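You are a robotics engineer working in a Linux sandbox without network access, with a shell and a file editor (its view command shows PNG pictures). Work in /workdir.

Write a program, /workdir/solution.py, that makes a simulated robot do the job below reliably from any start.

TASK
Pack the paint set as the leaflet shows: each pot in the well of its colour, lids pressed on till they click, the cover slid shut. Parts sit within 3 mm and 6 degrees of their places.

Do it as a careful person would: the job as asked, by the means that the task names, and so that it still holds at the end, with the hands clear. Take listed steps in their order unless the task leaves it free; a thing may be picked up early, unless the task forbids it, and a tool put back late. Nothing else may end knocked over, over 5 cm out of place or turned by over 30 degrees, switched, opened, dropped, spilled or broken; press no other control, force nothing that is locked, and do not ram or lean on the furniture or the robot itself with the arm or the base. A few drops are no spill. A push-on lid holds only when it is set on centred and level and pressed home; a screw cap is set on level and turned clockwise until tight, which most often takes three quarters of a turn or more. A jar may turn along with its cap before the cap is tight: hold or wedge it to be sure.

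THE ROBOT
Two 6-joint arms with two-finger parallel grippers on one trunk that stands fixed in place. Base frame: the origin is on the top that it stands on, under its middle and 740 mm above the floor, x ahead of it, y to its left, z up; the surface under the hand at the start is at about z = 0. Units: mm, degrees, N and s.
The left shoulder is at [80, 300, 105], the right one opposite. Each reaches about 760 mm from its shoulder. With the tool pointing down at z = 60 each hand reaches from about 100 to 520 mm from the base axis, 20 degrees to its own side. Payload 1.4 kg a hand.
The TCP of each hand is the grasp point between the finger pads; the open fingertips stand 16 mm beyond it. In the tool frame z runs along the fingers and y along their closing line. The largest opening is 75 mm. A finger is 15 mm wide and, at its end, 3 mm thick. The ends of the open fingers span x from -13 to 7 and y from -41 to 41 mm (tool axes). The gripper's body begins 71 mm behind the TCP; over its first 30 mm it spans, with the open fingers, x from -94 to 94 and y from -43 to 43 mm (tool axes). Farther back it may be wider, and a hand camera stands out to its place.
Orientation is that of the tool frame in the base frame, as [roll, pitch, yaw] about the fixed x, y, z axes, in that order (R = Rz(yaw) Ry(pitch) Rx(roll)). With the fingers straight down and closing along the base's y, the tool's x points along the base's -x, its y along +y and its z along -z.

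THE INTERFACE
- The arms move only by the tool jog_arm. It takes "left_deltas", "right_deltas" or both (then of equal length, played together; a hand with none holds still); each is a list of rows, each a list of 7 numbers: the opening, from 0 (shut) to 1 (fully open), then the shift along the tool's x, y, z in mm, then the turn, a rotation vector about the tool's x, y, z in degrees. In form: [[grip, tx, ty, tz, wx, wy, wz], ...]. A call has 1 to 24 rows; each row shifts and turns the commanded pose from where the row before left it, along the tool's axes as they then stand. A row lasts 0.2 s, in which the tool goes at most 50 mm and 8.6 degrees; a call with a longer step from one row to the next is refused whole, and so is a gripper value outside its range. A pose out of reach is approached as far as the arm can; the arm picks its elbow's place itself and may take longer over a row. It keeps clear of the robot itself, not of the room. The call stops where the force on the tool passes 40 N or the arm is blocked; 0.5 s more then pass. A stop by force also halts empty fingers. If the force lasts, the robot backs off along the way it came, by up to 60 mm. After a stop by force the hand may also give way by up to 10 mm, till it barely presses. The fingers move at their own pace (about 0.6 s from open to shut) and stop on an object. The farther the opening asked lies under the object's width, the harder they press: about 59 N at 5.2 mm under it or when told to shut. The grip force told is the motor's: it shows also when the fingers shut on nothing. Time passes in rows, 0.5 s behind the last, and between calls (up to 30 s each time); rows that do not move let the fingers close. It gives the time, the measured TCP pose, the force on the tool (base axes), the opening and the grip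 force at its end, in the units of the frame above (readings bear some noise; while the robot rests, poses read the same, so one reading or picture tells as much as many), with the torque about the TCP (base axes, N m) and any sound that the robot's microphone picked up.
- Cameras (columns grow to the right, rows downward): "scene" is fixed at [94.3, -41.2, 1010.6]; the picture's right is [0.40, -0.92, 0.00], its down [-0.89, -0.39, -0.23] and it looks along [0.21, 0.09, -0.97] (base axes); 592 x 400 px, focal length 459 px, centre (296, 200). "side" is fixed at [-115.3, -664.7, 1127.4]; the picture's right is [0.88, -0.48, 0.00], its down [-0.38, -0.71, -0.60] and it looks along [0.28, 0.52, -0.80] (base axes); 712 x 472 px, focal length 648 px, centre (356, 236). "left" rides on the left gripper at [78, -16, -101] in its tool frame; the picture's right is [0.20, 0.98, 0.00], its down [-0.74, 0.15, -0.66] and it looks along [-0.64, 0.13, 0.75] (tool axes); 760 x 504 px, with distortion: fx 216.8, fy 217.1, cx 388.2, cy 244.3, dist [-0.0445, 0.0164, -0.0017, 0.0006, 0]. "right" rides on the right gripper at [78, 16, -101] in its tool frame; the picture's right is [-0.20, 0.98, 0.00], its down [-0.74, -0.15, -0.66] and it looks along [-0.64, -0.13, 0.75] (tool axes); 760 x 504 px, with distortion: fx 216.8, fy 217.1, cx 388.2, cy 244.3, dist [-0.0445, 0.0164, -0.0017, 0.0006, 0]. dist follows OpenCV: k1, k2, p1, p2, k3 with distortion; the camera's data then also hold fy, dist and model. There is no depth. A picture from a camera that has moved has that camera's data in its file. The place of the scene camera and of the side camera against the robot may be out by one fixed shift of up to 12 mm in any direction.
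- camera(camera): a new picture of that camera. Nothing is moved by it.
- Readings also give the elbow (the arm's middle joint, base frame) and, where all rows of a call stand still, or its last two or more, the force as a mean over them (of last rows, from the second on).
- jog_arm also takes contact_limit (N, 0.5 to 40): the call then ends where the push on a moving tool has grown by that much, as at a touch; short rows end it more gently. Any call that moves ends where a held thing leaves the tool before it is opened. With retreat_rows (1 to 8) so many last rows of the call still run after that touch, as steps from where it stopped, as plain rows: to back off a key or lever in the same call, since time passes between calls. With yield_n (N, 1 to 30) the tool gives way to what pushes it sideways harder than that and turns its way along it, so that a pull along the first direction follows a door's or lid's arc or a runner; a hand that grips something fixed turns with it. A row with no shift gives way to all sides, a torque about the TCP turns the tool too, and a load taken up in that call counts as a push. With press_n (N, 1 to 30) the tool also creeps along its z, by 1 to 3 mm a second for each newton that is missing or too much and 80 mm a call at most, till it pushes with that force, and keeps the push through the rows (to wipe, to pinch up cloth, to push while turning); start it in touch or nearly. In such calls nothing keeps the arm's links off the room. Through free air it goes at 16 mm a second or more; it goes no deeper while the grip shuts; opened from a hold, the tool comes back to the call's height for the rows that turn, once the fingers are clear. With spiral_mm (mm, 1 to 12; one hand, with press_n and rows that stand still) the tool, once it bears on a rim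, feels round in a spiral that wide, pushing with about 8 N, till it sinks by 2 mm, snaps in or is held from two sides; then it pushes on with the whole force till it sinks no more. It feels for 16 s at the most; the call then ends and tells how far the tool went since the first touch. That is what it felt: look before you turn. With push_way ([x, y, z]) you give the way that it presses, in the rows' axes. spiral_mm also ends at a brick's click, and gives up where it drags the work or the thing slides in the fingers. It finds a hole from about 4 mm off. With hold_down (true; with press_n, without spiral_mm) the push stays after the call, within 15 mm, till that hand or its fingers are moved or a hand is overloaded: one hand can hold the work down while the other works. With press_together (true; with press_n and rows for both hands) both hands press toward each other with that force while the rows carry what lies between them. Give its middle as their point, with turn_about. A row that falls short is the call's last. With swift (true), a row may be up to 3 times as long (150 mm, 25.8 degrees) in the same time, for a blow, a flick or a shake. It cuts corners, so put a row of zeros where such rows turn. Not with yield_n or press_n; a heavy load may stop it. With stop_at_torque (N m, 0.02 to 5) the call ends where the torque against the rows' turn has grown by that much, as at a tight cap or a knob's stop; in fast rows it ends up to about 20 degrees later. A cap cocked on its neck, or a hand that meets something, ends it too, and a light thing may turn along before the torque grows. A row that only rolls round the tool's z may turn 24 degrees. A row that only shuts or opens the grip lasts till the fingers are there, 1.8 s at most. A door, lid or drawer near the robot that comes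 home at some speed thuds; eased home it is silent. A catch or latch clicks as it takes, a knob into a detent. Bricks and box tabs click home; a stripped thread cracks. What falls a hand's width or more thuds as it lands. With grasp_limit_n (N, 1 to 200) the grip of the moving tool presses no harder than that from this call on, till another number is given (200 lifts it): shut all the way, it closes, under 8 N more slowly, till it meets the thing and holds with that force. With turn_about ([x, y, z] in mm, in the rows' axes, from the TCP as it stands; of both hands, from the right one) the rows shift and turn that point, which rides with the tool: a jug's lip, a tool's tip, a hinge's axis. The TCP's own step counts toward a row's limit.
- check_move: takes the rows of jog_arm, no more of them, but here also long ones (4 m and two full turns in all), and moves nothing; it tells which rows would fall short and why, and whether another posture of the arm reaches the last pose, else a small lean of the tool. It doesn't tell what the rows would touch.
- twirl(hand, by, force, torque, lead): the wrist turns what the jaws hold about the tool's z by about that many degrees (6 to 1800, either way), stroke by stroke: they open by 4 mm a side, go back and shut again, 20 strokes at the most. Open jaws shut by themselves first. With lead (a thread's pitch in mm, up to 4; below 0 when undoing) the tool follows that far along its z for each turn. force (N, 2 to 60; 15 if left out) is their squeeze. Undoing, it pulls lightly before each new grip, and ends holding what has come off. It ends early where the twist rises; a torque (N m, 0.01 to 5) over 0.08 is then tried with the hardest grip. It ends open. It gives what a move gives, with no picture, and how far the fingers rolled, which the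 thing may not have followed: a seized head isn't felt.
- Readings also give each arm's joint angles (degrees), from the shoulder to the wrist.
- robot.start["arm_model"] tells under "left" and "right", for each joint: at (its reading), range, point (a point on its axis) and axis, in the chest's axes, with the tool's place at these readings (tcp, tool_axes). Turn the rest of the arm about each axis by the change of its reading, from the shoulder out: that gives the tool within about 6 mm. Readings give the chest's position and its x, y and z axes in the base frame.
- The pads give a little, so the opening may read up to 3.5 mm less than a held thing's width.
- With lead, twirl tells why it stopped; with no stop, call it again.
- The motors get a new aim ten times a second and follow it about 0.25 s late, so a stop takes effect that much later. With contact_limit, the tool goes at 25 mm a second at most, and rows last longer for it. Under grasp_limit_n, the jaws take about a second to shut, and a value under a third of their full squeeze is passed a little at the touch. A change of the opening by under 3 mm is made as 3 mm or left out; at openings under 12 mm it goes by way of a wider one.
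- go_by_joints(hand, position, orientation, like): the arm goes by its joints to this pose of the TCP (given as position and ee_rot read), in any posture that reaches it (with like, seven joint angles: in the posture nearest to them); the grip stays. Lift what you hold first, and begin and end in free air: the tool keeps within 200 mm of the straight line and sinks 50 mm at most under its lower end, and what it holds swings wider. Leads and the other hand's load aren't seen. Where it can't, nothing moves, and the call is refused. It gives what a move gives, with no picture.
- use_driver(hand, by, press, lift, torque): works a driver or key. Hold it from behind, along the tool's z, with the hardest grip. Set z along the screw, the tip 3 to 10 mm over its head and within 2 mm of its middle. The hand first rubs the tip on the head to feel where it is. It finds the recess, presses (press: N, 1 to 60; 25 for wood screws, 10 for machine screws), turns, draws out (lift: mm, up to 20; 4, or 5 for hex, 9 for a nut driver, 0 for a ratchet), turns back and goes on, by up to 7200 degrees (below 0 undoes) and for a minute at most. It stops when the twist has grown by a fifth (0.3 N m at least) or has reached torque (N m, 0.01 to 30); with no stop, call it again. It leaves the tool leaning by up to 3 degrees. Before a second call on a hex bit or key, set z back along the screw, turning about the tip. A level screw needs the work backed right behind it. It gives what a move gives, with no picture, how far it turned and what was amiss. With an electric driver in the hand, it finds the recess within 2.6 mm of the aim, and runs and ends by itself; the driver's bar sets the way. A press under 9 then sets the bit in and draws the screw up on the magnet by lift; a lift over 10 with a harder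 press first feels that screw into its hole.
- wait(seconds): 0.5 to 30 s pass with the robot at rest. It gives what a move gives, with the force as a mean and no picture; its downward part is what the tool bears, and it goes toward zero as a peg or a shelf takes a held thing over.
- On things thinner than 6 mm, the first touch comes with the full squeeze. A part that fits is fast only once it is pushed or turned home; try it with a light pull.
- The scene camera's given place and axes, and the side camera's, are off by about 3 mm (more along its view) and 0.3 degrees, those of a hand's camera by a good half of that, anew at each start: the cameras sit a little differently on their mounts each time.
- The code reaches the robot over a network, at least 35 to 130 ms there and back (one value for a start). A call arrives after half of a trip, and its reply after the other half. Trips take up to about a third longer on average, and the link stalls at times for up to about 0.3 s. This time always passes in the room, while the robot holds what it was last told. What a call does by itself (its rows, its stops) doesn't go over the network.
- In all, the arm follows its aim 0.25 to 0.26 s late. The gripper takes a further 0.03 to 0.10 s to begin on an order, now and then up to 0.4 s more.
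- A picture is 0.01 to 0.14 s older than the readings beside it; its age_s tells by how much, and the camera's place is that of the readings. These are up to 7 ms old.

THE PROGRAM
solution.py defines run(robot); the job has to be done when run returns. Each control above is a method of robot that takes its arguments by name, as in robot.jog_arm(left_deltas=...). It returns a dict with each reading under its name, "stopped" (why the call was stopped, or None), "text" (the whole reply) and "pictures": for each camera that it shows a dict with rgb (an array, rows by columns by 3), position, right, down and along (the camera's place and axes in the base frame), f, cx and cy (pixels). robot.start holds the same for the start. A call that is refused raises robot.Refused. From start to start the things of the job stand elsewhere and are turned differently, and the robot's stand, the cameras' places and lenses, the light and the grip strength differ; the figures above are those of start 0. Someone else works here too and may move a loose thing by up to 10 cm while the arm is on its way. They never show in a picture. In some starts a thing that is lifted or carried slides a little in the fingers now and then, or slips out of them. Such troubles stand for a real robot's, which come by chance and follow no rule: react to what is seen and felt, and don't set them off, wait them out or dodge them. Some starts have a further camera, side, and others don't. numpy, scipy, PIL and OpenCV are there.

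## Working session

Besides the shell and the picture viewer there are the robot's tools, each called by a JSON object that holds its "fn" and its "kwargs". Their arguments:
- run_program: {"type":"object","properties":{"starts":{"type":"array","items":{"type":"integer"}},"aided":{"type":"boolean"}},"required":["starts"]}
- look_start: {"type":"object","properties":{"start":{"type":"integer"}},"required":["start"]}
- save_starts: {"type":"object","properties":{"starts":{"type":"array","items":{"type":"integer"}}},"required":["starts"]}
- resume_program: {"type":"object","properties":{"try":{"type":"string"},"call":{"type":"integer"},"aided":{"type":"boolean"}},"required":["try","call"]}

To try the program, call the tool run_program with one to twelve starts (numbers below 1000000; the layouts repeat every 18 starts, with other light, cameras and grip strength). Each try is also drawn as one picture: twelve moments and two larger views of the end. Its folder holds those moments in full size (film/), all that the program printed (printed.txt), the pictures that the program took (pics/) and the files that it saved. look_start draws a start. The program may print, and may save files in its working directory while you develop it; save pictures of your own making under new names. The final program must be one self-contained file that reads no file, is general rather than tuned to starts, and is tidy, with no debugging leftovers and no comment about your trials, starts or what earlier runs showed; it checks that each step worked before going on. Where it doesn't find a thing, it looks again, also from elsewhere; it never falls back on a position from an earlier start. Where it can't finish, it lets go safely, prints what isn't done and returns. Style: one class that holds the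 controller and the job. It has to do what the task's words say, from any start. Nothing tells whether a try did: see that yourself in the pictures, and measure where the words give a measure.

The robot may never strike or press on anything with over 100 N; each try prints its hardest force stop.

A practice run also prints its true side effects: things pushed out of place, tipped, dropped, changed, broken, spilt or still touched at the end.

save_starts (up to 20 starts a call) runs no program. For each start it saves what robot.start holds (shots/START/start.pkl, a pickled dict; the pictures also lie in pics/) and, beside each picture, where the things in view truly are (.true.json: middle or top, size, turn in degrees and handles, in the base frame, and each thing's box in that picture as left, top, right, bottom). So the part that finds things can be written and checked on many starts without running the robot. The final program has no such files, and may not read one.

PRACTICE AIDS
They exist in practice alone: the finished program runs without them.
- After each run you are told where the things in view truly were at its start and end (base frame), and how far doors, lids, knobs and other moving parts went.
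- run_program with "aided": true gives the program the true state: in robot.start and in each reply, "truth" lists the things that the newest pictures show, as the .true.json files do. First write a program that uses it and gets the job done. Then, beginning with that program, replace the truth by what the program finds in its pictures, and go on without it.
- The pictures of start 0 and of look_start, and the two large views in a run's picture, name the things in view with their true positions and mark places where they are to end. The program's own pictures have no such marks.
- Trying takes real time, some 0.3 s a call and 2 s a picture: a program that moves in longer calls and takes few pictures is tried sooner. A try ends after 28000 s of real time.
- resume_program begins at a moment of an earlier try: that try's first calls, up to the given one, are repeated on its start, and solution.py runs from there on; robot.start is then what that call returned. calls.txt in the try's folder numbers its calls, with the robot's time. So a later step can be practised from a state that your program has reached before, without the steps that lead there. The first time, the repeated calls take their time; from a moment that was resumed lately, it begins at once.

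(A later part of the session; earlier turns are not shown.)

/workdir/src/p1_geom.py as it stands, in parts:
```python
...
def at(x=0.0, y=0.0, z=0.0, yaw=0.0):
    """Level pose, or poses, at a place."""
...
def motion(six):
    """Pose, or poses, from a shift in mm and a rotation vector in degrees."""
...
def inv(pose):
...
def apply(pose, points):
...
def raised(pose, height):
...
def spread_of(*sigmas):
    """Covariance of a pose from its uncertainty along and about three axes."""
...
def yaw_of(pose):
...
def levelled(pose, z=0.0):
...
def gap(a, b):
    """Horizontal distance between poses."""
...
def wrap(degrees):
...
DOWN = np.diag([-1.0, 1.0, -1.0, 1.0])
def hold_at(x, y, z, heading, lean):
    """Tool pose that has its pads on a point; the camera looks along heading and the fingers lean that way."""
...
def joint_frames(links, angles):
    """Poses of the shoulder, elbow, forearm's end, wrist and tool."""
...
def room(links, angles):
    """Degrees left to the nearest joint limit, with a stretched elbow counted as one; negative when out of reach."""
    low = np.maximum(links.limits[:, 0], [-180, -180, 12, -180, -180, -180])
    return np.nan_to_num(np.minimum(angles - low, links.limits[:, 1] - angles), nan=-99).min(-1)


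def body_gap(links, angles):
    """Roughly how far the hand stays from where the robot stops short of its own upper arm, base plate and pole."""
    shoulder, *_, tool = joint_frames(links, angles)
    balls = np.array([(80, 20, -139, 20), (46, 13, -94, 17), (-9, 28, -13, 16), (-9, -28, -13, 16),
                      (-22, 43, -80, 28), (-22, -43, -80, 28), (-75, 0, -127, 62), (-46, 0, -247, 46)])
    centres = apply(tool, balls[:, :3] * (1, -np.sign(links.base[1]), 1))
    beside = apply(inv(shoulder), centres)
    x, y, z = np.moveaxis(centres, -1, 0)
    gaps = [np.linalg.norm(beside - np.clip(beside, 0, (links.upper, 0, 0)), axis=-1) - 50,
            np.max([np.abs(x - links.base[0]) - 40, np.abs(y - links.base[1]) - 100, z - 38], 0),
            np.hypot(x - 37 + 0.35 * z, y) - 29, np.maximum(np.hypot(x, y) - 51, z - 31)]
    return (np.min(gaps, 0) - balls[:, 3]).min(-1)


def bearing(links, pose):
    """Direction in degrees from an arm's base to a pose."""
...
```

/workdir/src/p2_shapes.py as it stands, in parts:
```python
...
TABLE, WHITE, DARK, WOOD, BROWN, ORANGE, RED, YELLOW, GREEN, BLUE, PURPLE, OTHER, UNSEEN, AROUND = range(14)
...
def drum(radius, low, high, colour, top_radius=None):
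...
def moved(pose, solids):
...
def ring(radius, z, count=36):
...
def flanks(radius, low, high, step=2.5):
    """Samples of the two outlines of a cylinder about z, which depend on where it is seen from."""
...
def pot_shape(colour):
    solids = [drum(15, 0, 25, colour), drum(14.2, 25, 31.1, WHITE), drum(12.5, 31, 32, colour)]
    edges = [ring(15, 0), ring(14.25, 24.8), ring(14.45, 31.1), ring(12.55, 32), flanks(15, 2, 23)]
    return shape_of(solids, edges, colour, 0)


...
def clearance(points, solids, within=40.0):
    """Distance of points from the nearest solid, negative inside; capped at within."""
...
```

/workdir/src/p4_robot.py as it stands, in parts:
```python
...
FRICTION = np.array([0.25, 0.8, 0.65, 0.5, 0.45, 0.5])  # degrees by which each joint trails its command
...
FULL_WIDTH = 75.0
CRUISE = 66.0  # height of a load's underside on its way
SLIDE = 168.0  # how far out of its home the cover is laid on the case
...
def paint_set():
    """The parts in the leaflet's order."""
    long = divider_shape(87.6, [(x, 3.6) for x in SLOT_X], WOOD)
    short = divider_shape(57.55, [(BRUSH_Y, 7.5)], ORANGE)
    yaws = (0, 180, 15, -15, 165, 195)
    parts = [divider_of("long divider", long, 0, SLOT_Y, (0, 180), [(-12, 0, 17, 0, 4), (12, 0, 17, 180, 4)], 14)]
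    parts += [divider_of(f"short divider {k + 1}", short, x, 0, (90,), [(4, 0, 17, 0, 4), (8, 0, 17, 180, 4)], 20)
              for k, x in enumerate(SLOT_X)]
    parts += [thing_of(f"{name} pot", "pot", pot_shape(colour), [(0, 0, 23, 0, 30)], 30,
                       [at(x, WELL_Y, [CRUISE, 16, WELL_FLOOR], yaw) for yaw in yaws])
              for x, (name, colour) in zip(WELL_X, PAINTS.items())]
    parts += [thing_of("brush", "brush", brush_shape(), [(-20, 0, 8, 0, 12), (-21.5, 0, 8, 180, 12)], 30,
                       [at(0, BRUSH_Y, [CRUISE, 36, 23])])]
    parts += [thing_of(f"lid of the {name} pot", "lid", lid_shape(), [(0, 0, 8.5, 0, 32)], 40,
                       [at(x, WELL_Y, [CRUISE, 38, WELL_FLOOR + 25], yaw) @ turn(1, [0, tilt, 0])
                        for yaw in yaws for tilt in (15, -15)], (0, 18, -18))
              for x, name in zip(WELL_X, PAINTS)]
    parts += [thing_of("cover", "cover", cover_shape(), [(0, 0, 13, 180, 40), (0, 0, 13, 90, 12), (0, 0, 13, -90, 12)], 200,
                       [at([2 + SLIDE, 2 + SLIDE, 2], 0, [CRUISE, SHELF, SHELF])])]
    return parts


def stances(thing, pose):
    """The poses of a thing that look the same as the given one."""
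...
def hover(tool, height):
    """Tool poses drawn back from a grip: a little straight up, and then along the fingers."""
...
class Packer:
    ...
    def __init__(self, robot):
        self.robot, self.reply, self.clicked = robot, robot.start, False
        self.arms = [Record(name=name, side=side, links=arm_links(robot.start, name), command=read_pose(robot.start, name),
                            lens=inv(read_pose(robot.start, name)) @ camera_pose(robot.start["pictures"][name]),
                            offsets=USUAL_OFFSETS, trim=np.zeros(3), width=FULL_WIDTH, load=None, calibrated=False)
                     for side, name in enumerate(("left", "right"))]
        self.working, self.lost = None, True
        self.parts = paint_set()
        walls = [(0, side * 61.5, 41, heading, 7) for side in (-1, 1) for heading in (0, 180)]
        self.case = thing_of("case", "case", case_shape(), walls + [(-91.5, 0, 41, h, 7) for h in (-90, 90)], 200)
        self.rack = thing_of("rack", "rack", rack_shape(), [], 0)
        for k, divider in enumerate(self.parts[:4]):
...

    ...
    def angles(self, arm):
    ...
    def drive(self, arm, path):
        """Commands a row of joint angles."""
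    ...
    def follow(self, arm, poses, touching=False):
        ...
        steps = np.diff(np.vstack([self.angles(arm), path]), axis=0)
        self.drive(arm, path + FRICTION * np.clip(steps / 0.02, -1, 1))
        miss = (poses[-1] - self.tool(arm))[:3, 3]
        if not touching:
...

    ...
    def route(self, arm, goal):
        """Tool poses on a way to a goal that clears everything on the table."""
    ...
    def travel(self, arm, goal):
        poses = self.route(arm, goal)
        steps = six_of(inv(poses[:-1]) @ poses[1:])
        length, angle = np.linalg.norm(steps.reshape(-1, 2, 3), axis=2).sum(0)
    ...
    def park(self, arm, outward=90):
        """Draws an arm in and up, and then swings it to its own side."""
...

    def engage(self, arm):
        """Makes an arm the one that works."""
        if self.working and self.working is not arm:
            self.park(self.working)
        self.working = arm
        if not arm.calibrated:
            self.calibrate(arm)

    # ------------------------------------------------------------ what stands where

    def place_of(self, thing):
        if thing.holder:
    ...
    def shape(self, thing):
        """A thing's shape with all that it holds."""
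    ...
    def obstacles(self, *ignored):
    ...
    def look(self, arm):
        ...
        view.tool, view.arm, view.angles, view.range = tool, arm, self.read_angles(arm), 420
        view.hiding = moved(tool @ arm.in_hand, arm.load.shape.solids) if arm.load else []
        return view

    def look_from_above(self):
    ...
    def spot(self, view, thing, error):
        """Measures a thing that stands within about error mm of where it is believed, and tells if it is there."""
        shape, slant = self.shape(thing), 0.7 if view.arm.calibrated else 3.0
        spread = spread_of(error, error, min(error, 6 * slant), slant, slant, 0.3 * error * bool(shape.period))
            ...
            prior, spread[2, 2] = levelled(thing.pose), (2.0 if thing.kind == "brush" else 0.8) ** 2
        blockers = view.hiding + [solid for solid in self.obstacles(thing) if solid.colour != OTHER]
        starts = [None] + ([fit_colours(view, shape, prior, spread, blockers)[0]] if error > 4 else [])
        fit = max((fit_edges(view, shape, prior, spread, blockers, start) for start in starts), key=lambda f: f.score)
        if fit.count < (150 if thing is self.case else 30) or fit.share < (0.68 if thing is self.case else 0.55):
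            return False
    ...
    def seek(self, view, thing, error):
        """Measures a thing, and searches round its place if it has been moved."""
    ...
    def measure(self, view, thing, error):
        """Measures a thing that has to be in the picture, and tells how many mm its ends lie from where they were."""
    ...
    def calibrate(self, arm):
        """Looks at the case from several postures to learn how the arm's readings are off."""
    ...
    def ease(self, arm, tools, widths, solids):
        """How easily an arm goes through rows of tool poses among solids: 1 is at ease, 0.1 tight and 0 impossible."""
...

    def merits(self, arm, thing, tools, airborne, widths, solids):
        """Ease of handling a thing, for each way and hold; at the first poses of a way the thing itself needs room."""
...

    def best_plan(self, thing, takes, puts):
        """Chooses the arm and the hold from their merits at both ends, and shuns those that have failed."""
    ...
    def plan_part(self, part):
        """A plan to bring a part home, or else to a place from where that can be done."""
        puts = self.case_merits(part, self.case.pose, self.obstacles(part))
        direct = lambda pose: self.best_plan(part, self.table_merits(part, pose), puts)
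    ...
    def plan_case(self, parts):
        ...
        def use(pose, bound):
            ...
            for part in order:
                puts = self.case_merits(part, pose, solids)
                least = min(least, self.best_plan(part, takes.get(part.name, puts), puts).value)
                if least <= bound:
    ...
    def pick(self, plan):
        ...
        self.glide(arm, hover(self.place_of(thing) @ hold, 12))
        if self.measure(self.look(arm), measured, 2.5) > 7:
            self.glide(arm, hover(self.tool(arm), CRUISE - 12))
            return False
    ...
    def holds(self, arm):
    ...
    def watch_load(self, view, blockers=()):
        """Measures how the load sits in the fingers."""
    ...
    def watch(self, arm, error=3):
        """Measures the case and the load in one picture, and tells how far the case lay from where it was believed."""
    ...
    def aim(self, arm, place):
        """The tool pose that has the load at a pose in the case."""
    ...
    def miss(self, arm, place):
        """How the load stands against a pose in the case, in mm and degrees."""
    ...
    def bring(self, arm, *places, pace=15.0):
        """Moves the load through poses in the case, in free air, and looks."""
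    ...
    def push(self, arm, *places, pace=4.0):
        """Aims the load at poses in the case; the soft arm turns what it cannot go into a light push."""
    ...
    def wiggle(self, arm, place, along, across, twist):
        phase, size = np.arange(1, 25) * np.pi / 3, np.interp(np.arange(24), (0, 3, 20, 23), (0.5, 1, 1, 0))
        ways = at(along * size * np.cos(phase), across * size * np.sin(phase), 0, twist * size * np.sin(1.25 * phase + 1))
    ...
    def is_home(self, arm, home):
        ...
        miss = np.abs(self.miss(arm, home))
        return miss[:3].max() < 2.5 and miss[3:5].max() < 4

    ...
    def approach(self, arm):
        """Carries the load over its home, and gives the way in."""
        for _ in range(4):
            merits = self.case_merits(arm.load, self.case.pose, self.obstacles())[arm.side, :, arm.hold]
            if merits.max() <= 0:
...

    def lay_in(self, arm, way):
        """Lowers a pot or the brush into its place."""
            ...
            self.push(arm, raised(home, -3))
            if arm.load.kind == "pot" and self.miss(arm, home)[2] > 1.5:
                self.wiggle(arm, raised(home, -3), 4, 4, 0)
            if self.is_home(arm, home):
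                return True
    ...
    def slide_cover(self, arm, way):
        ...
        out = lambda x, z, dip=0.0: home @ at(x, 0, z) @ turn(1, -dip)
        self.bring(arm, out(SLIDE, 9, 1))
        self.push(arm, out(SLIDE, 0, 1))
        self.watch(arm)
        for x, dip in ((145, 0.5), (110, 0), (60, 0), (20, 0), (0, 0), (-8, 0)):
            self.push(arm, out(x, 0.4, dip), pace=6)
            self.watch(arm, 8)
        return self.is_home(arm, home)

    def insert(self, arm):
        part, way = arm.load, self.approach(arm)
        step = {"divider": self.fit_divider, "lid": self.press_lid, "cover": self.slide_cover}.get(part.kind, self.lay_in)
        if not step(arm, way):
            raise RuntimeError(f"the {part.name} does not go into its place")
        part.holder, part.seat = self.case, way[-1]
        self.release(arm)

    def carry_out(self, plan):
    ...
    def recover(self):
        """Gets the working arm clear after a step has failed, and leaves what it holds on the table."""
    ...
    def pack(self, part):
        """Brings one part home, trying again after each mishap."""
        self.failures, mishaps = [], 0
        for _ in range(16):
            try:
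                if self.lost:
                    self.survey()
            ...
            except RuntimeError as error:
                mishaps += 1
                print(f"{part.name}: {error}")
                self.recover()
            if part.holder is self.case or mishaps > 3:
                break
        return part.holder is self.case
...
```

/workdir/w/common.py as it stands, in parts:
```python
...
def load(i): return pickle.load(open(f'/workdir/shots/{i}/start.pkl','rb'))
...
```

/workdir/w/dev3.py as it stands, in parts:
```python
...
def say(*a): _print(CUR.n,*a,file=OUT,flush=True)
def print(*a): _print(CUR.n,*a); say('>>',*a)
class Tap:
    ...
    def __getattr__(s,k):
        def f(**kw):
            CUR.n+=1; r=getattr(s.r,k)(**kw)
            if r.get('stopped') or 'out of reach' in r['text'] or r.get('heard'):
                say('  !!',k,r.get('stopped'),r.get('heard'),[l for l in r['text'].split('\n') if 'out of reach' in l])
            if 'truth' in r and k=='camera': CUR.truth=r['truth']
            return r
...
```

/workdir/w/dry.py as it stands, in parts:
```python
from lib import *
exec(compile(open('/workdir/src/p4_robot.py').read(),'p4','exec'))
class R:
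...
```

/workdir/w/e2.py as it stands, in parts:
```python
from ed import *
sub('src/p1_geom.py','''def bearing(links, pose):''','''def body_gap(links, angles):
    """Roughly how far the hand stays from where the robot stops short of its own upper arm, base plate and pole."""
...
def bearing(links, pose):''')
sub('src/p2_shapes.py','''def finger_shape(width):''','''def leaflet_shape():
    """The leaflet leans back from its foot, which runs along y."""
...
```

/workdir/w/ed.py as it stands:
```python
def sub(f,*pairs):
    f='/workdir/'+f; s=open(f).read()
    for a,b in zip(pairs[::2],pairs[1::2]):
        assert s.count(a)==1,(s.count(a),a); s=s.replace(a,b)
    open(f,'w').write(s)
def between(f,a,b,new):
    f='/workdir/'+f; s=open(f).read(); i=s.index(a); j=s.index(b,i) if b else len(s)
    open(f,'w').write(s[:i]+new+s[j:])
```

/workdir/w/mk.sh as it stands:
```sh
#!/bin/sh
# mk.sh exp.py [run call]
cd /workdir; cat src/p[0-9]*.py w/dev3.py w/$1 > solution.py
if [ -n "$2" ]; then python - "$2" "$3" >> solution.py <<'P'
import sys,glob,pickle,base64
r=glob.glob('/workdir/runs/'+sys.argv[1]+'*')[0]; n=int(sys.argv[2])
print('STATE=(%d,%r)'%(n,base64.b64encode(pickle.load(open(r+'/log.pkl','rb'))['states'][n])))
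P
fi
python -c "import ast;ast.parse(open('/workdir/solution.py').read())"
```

```bash
cd /workdir; cat > w/e3.py <<'E'
from ed import *
sub('src/p2_shapes.py','''    solids = [drum(15, 0, 25, colour), drum(14.2, 25, 31.1, WHITE), drum(12.5, 31, 32, colour)]
    edges = [ring(15, 0), ring(14.25, 24.8), ring(14.45, 31.1), ring(12.55, 32), flanks(15, 2, 23)]''',
'''    solids = [drum(14.8, 0, 24.2, colour), drum(13.9, 24.2, 30.6, WHITE), drum(12.3, 30.6, 31.4, colour)]
    edges = [ring(14.6, 0.5), ring(13.85, 24.25), ring(12.25, 31.4), flanks(14.7, 3, 22, 3.5)]''')
sub('src/p1_geom.py','''    low = np.maximum(links.limits[:, 0], [-180, -180, 12, -180, -180, -180])
    return np.nan_to_num(np.minimum(angles - low, links.limits[:, 1] - angles), nan=-99).min(-1)''',
'''    left = np.minimum(angles - links.limits[:, 0], links.limits[:, 1] - angles).min(-1)
    return np.nan_to_num(np.minimum(left, 0.6 * (angles[..., 2] - 12)), nan=-99)''',
'''short of its own upper arm, base plate and pole."""
    shoulder, *_, tool = joint_frames(links, angles)''','''short of its own upper arm, base plate, pole and other arm."""
    shoulder, _, end, _, tool = joint_frames(links, angles)''',
'''np.maximum(np.hypot(x, y) - 51, z - 31)]
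    return (np.min(gaps, 0) - balls[:, 3]).min(-1)''','''np.maximum(np.hypot(x, y) - 51, z - 31),
            np.hypot(x - links.base[0], y + links.base[1]) - 75]
    return np.minimum((np.min(gaps, 0) - balls[:, 3]).min(-1), gap(end, at(*links.base * (1, -1))) - 140)''')
F='src/p4_robot.py'
sub(F,'[(0, 0, 13, 180, 40), (0, 0, 13, 90, 12), (0, 0, 13, -90, 12)]','[(0, 0, 13, 90, 12), (0, 0, 13, -90, 12)]',
'width=FULL_WIDTH, load=None, calibrated=False)','width=FULL_WIDTH, load=None, calibrated=False, drift=1.0)',
'''        self.drive(arm, path + FRICTION * np.clip(steps / 0.02, -1, 1))
''','''        arm.drift = min(1.0, arm.drift + np.abs(steps.sum(0)).max() / 30)
        self.drive(arm, path + FRICTION * np.clip(steps / 0.02, -1, 1))
''',
'''        poses = self.route(arm, goal)
''','''        poses, arm.drift = self.route(arm, goal), 1.0
''',
'''        view.hiding = moved(tool @ arm.in_hand, arm.load.shape.solids) if arm.load else []
''','''        view.hiding = moved(tool @ arm.in_hand, arm.load.shape.solids) if arm.load else []
        view.drift, arm.drift = arm.drift, 0.2
''')
between(F,'    def engage(self, arm):','    # ------------------------------------------------------------ what stands where','''    def engage(self, arm):
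        """Makes an arm the one that works; the other one waits at its own side, with its elbow out of the way."""
        other = self.arms[1 - arm.side]
        if self.working is not arm:
            self.park(other)
            self.travel(other, at(*other.links.base, 0, 90 * np.sign(other.links.base[1])) @ hold_at(350, 0, 260, 0, 38))
        self.working = arm
        if not arm.calibrated:
            self.calibrate(arm)

''')
between(F,'''        shape, slant = self.shape(thing), 0.7 if''','''        blockers = view.hiding + [solid''','''        shape, prior, slant = self.shape(thing), thing.pose, 0.7 * view.drift if view.arm.calibrated else 3.0
        spread = spread_of(error, error, min(error, 6 * slant), slant, slant, 0.3 * error * bool(shape.period))
        if thing.kind in ("pot", "lid", "brush"):
            prior, spread[2, 2] = levelled(prior, prior[2, 3]), (3 * view.drift) ** 2
''')
sub(F,'if fit.count < (150 if thing is self.case else 30) or fit.share < (0.68 if thing is self.case else 0.55):','if fit.count < (120 if thing is self.case else 30) or fit.share < (0.65 if thing is self.case else 0.55):')
# approach / merits
between(F,'    def merits(self, arm, thing','    def best_plan','''    def merits(self, arm, thing, tools, loads, widths, solids):
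        """Ease of handling a thing, for each way and hold; at the poses in loads the thing itself needs room."""
        merits = self.ease(arm, tools, widths, solids)
        fit = merits > 0
        if fit.any():
            free = clearance(apply(loads[fit], thing.shape.edges[::6, :3]), solids, 15).min((1, 2))
            merits[fit] = np.minimum(merits[fit], np.clip((free - 2) / 5, 0, 1))
        return merits

    def table_merits(self, thing, pose):
        """Merits of taking a thing from a pose or leaving it there, for each arm, stance and hold."""
        grips = stances(thing, pose)[:, None] @ thing.holds @ thing.asides
        tools, solids = np.stack([hover(grips, CRUISE), hover(grips, 44), grips], 2), self.obstacles(thing, thing.holder)
        return np.array([self.merits(arm, thing, tools, tools[:, :, :2] @ inv(thing.holds)[:, None], thing.openings, solids)
                         * (1 - np.abs(wrap(yaw_of(grips @ DOWN) - bearing(arm.links, pose))) / 900) for arm in self.arms])

    def case_merits(self, part, pose, solids, holds):
        """Merits of bringing a part home in the case at a pose, for each arm, way and hold."""
        tools = levelled(pose) @ part.ways[:, None] @ holds[:, None]
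        loads = tools[:, :, :1] @ inv(holds)[:, None]
        return np.array([self.merits(arm, part, tools, loads, part.widths[0] + 7, solids) for arm in self.arms])

''')
sub(F,'self.case_merits(part, self.case.pose, self.obstacles(part))','self.case_merits(part, self.case.pose, self.obstacles(part), part.holds)',
 'self.case_merits(part, pose, solids)\n','self.case_merits(part, pose, solids, part.holds)\n')
between(F,'''        for _ in range(4):
            merits = self.case_merits(arm.load''','    def lay_in','''        way, shift = 0, np.inf
        for _ in range(5):
            merits = self.case_merits(arm.load, self.case.pose, self.obstacles(), inv(arm.in_hand)[None])[arm.side, :, 0]
            if shift < 20 and merits[way] > 0.6 * merits.max():
                return arm.load.ways[way]
            if merits.max() <= 0:
                break
            way = merits.argmax()
            self.travel(arm, self.aim(arm, arm.load.ways[way, 0]))
            shift = self.watch(arm, 8)
        raise RuntimeError(f"the {arm.load.name} cannot be brought over its place")

    def fit_divider(self, arm, way):
        """Feels for the slots with a light push, and presses the divider down once both its ends are in."""
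        _, askew, straight, home = way
        self.bring(arm, raised(askew, 20), askew, straight, pace=10)
        for _ in range(4):
            self.push(arm, raised(home, 23), raised(home, 14))
            for size in (3, 5, 8, 0):
                self.watch(arm)
                higher_end = apply(motion(self.miss(arm, home)), [arm.load.shape.low, arm.load.shape.high * (1, 1, 0)])[:, 2].max()
                if higher_end < 17:
                    self.push(arm, raised(home, -4), pace=5)
                    if self.miss(arm, home)[2] > 1:
                        self.wiggle(arm, raised(home, -4), 3, 3, 0)
                    if self.is_home(arm, home):
                        return True
                    break
                if size:
                    self.wiggle(arm, raised(home, 13.5), 0, size, 0.3 * size)
            self.push(arm, raised(home, self.miss(arm, home)[2] + 3), straight, pace=6)
            self.watch(arm, 8)
        return False

''')
sub(F,'''            if arm.load.kind == "pot" and self.miss(arm, home)[2] > 1.5:
                self.wiggle(arm, raised(home, -3), 4, 4, 0)
''','''            for size in (3, 4.5):
                if arm.load.kind == "pot" and self.miss(arm, home)[2] > 2.2:
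                    self.wiggle(arm, raised(home, -2), size, size, 0)
''',
'np.interp(np.arange(24), (0, 3, 20, 23), (0.5, 1, 1, 0))','np.interp(np.arange(24), (0, 8, 14, 23), (0.3, 1, 1, 0))',
'''        return miss[:3].max() < 2.5 and miss[3:5].max() < 4''','''        return miss[2] < 2.5 and miss[:2].max() < 3.5 and miss[3:5].max() < 4''')
between(F,'''        self.bring(arm, out(SLIDE, 9, 1))''','    def insert','''        self.bring(arm, out(SLIDE, 9, 1))
        self.push(arm, out(SLIDE, 0, 1))
        self.watch(arm)
        for x, dip in ((145, 0.5), (110, 0), (60, 0), (20, 0), (-5, 0), (-8, 0), (-10, 0), (-12, 0)):
            self.push(arm, out(x, 0.2, dip), pace=6)
            view = self.look(arm)
            if self.seek(view, self.case, 8):
                self.watch_load(view, moved(self.case.pose, self.shape(self.case).solids))
                if self.miss(arm, home)[0] < 1.5 and x < -5:
                    return True
                if self.miss(arm, home)[0] > x + 20:
                    break
        self.push(arm, out(SLIDE + 15, 0.4), pace=8)
        return False

''')
between(F,'''        self.failures, mishaps = [], 0''','''                if self.lost:''','''        self.failures, mishaps, troubled = [], 0, False
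        for _ in range(16):
            try:
                if troubled:
                    self.recover()
                    troubled = False
                if mishaps > 4:
                    break
''')
sub(F,'''                mishaps += 1
                print(f"{part.name}: {error}")
                self.recover()
            if part.holder is self.case or mishaps > 3:
''','''                mishaps, troubled = mishaps + 1, True
                print(f"{part.name}: {error}")
            if part.holder is self.case:
''',
'''        if self.measure(self.look(arm), measured, 2.5) > 7:
''','''        before = self.place_of(thing)
        if not self.seek(self.look(arm), measured, 2.5) or gap(self.place_of(thing), before) > 7:
''')
sub('w/dev3.py','''            if r.get('stopped') or 'out of reach' in r['text'] or r.get('heard'):
                say('  !!',k,r.get('stopped'),r.get('heard'),[l for l in r['text'].split('\\n') if 'out of reach' in l])''',
'''            odd=[l for l in r['text'].split('\\n') if l and not l.startswith(('clock','left_','right_','chest','heard')) and 'joints allow' not in l and k!='camera']
            if r.get('stopped') or odd or r.get('heard'):
                say('  !!',k,r.get('stopped'),r.get('heard'),odd)''')
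E
cd w; python e3.py; cd ..; cat w/dryall.sh; python - <<'E'
import pickle,collections,glob,re
C=collections.Counter()
for f in glob.glob('/workdir/runs/023*/log.pkl'):
    for m in pickle.load(open(f,'rb'))['moves']:
        for l in m['r']['text'].split('\n'):
            if l and not l.startswith(('clock','left_','right_','chest')): C[re.sub(r'[-\d.]+','#',l)]+=1
for k,v in C.items(): print(v,k)
E
cd w; sh dryall.sh 0
```

```text
export OMP_NUM_THREADS=1; timeout 560 python dry.py $1 0 1 2 3 4 5 6 7 8 > d1.txt 2>&1 &
timeout 560 python dry.py $1 9 10 11 12 13 14 15 16 17 > d2.txt 2>&1; wait; cat d1.txt d2.txt | grep -v "is packed" | uniq
534 left joints allow a turn about the tool's z of: [#, #]
527 right joints allow a turn about the tool's z of: [#, #]
12 heard: snap
2 right hand out of reach, approached as far as the arm can: row # (row #: the arm would meet the other arm; short by # mm and # degrees)
2 the right forearm leant on something, up to # N
0 CALl15 div:L6/0.98 div:L6/0.98 div:L6/0.97 div:L12/0.94 pot:L24/0.57 pot:L12/0.96 pot:L30/0.81 pot:L18/0.92 bru:L12/0.54 lid:L12/0.96 CALr15 lid:R38/0.72 lid:R18/0.91 lid:R18/0.92 cov:R12/0.74 | calls 304 6s
1 CALr14 div:R30/0.76 div:R24/0.81 div:R18/0.86 div:R12/0.91 pot:R18/0.56 pot:R30/0.65 pot:R24/0.62 pot:R24/0.65 bru:R6b/0.87 lid:R24/0.85 lid:R-16/0.37 lid:R18/0.91 lid:R18/0.91 cov:R12/0.88 | calls 291 5s
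2 CALr15 cas:R18e/0.64->(335,-50,165) CALl15 div:L12/0.95 div:L24/0.84 div:L18/0.88 div:L12/0.92 pot:R24/0.75 pot:R24/0.86 pot:R18/0.92 pot:R12/0.96 bru:R12b/0.64 lid:R24/0.81 lid:R24/0.82 lid:R6/0.98 lid:R12/0.95 cov:R6b/0.92 | calls 329 10s
3 CALl15 cas:L18/0.80->(360,25,-59) div:L12/0.96 div:L12/0.96 div:L18/0.90 div:L24/0.84 pot:L18/0.91 CALr15 pot:R24/0.62 pot:L18/0.82 pot:L18/0.82 bru:L0/0.31 lid:L24/0.84 lid:L30/0.79 lid:L24/0.86 lid:R24/0.75 cov:R12/0.87 | calls 336 8s
4 CALl15 div:L18/0.91 div:L18/0.91 div:L12/0.95 div:L12/0.94 CALr15 pot:R30/0.82 pot:R24/0.73 pot:R18/0.91 pot:R12/0.97 bru:L-24b/0.24->(305,125,29) bru:L6b/0.39 lid:L24/0.73 lid:R18/0.79 lid:R12/0.96 lid:R12/0.96 cov:R24b/0.72 | calls 335 7s
5 CALr15 CALl15 lid:L12/0.94->(445,125,-30) cas:L38c/0.64->(385,-25,-90) div:L18/0.90 div:L12/0.92 div:L18/0.88 div:L24/0.83 pot:R30/0.71 pot:R24/0.86 pot:R18/0.91 pot:R18/0.92 bru:R6b/0.64 lid:R24/0.84 lid:L18/0.82 lid:R-8/0.50 lid:R12/0.96 cov:R12/0.89 | calls 347 13s
6 CALr14 div:R12/0.92 div:R6/0.94 div:R6/0.94 div:R6/0.95 pot:R24/0.86 pot:R12/0.87 pot:R12/0.87 pot:R18/0.92 bru:R0/0.88 lid:R6/0.79 lid:R6/0.98 lid:R38c/0.03 lid:R6/0.98 cov:R12/0.89 | calls 284 5s
7 CALr14 div:R6/0.94 div:R6/0.94 div:R6/0.95 div:R6/0.96 pot:R18/0.85 pot:R12/0.96 pot:R12/0.92 pot:R18/0.92 bru:R0/0.72 lid:R12/0.96 lid:R6/0.98 lid:R12/0.96 lid:R12/0.96 cov:R18/0.90 | calls 289 5s
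8 CALr15 CALl15 div:L12/0.95 div:L12/0.94 div:L12/0.93 div:L18/0.88 pot:L18/0.91 pot:R12/0.87 pot:R18/0.91 pot:R12/0.90 bru:R0b/0.36 lid:R12/0.96 lid:R-16/0.35->(165,-155,165) lid:R6/0.96 lid:R6/0.98 lid:R6/0.98 cov:R12/0.93 | calls 326 7s
9 CALr15 CALl15 div:L12b/0.95 div:L12/0.94 div:L18/0.88 div:L30/0.78 pot:L18/0.91 pot:R12/0.87 pot:R12/0.96 pot:R12/0.97 bru:L12/0.58 lid:R12/0.87 lid:R6/0.90 lid:R12/0.96 lid:R6/0.97 cov:R6/0.93 | calls 317 6s
10 CALr15 CALl15 div:L18/0.90 div:L12/0.94 div:L18/0.88 div:L24/0.83 pot:R24/0.78 pot:R18/0.88 pot:R12/0.96 pot:R12/0.97 bru:R6b/0.78 lid:R-8/0.49->(270,-155,-45) lid:R18/0.91 lid:R30/0.79 lid:R12/0.93 lid:R6/0.97 cov:R12/0.95 | calls 323 7s
11 CALr15 div:R30/0.76 div:R24/0.81 div:R18/0.86 div:R12/0.91 pot:R18/0.71 pot:R18/0.92 pot:R12/0.97 pot:R12/0.96 bru:R6/0.79->(410,-260,90) bru:R0b/0.80 lid:R12/0.96 lid:R6/0.81 lid:R6/0.98 lid:R12/0.96 cov:R6/0.95 | calls 307 6s
12 CALl15 div:L6/0.98 div:L6/0.98 div:L6/0.97 div:L12/0.94 CALr15 pot:R30/0.81 pot:L12/0.58 pot:L12/0.95 pot:L18/0.91 bru:L12/0.60 lid:L24/0.81 lid:L24/0.86 lid:L12/0.96 lid:L18/0.91 cov:R12/0.83 | calls 317 5s
13 CALl15 div:L6/0.98 div:L12/0.96 div:L6/0.97 div:L6/0.96 pot:L24/0.87 pot:L12/0.96 CALr15 pot:R24/0.83 pot:L12/0.86 bru:L38b/0.64->(340,-15,-165) bru:L12b/0.64 lid:L12/0.94 lid:L12/0.97 lid:L24/0.86 lid:R18/0.82 cov:R0/0.72->(340,-120,-105) cov:R24b/0.82 | calls 347 6s
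14 CALr14 div:R12/0.91 div:R12/0.91 div:R6/0.93 div:R6/0.94 pot:R24/0.87 pot:R12/0.96 pot:R0/0.30 pot:R12/0.78 bru:R0b/0.88 lid:R-32b/0.03->(165,-330,-90) [gap -4 room 25] lid:R-16/0.34 lid:R6/0.83 lid:R6/0.98 lid:R6/0.98 cov:R24/0.81 | calls 300 7s
15 CALl15 div:L12/0.96 div:L18/0.91 div:L12/0.95 div:L6/0.96 pot:L24/0.86 pot:L30/0.82 pot:L24/0.86 pot:L12/0.96 CALr15 bru:R6b/0.64->(235,-50,165) bru:L6b/0.63 lid:L18/0.87 lid:L30/0.81 lid:R18/0.82 lid:R18/0.91 cov:R18b/0.58 | calls 333 6s
16 CALr15 CALl15 div:L12b/0.95 div:L12/0.94 div:L12/0.93 div:L18/0.88 pot:L12/0.97 pot:R12/0.84 pot:R18/0.91 pot:R12/0.64 bru:L12/0.58 lid:R12/0.85 lid:R12/0.96 lid:R6/0.98 lid:R6/0.98 cov:R6/0.96 | calls 319 6s
17 CALr14 cas:R12d/0.87->(335,-400,-165) div:R6/0.94 div:R6/0.94 div:R6/0.95 div:R6/0.96 pot:R24/0.86 pot:R12/0.96 pot:R38/0.58 pot:R12/0.92 bru:R6/0.76->(165,-505,-135) bru:R6b/0.76 lid:R12c/0.31 lid:R12/0.96 lid:R6/0.98 lid:R12/0.95 cov:R12/0.82 | calls 314 8s
```

```bash
cd /workdir; sh w/mk.sh none.py
```

```text
(no output)
```

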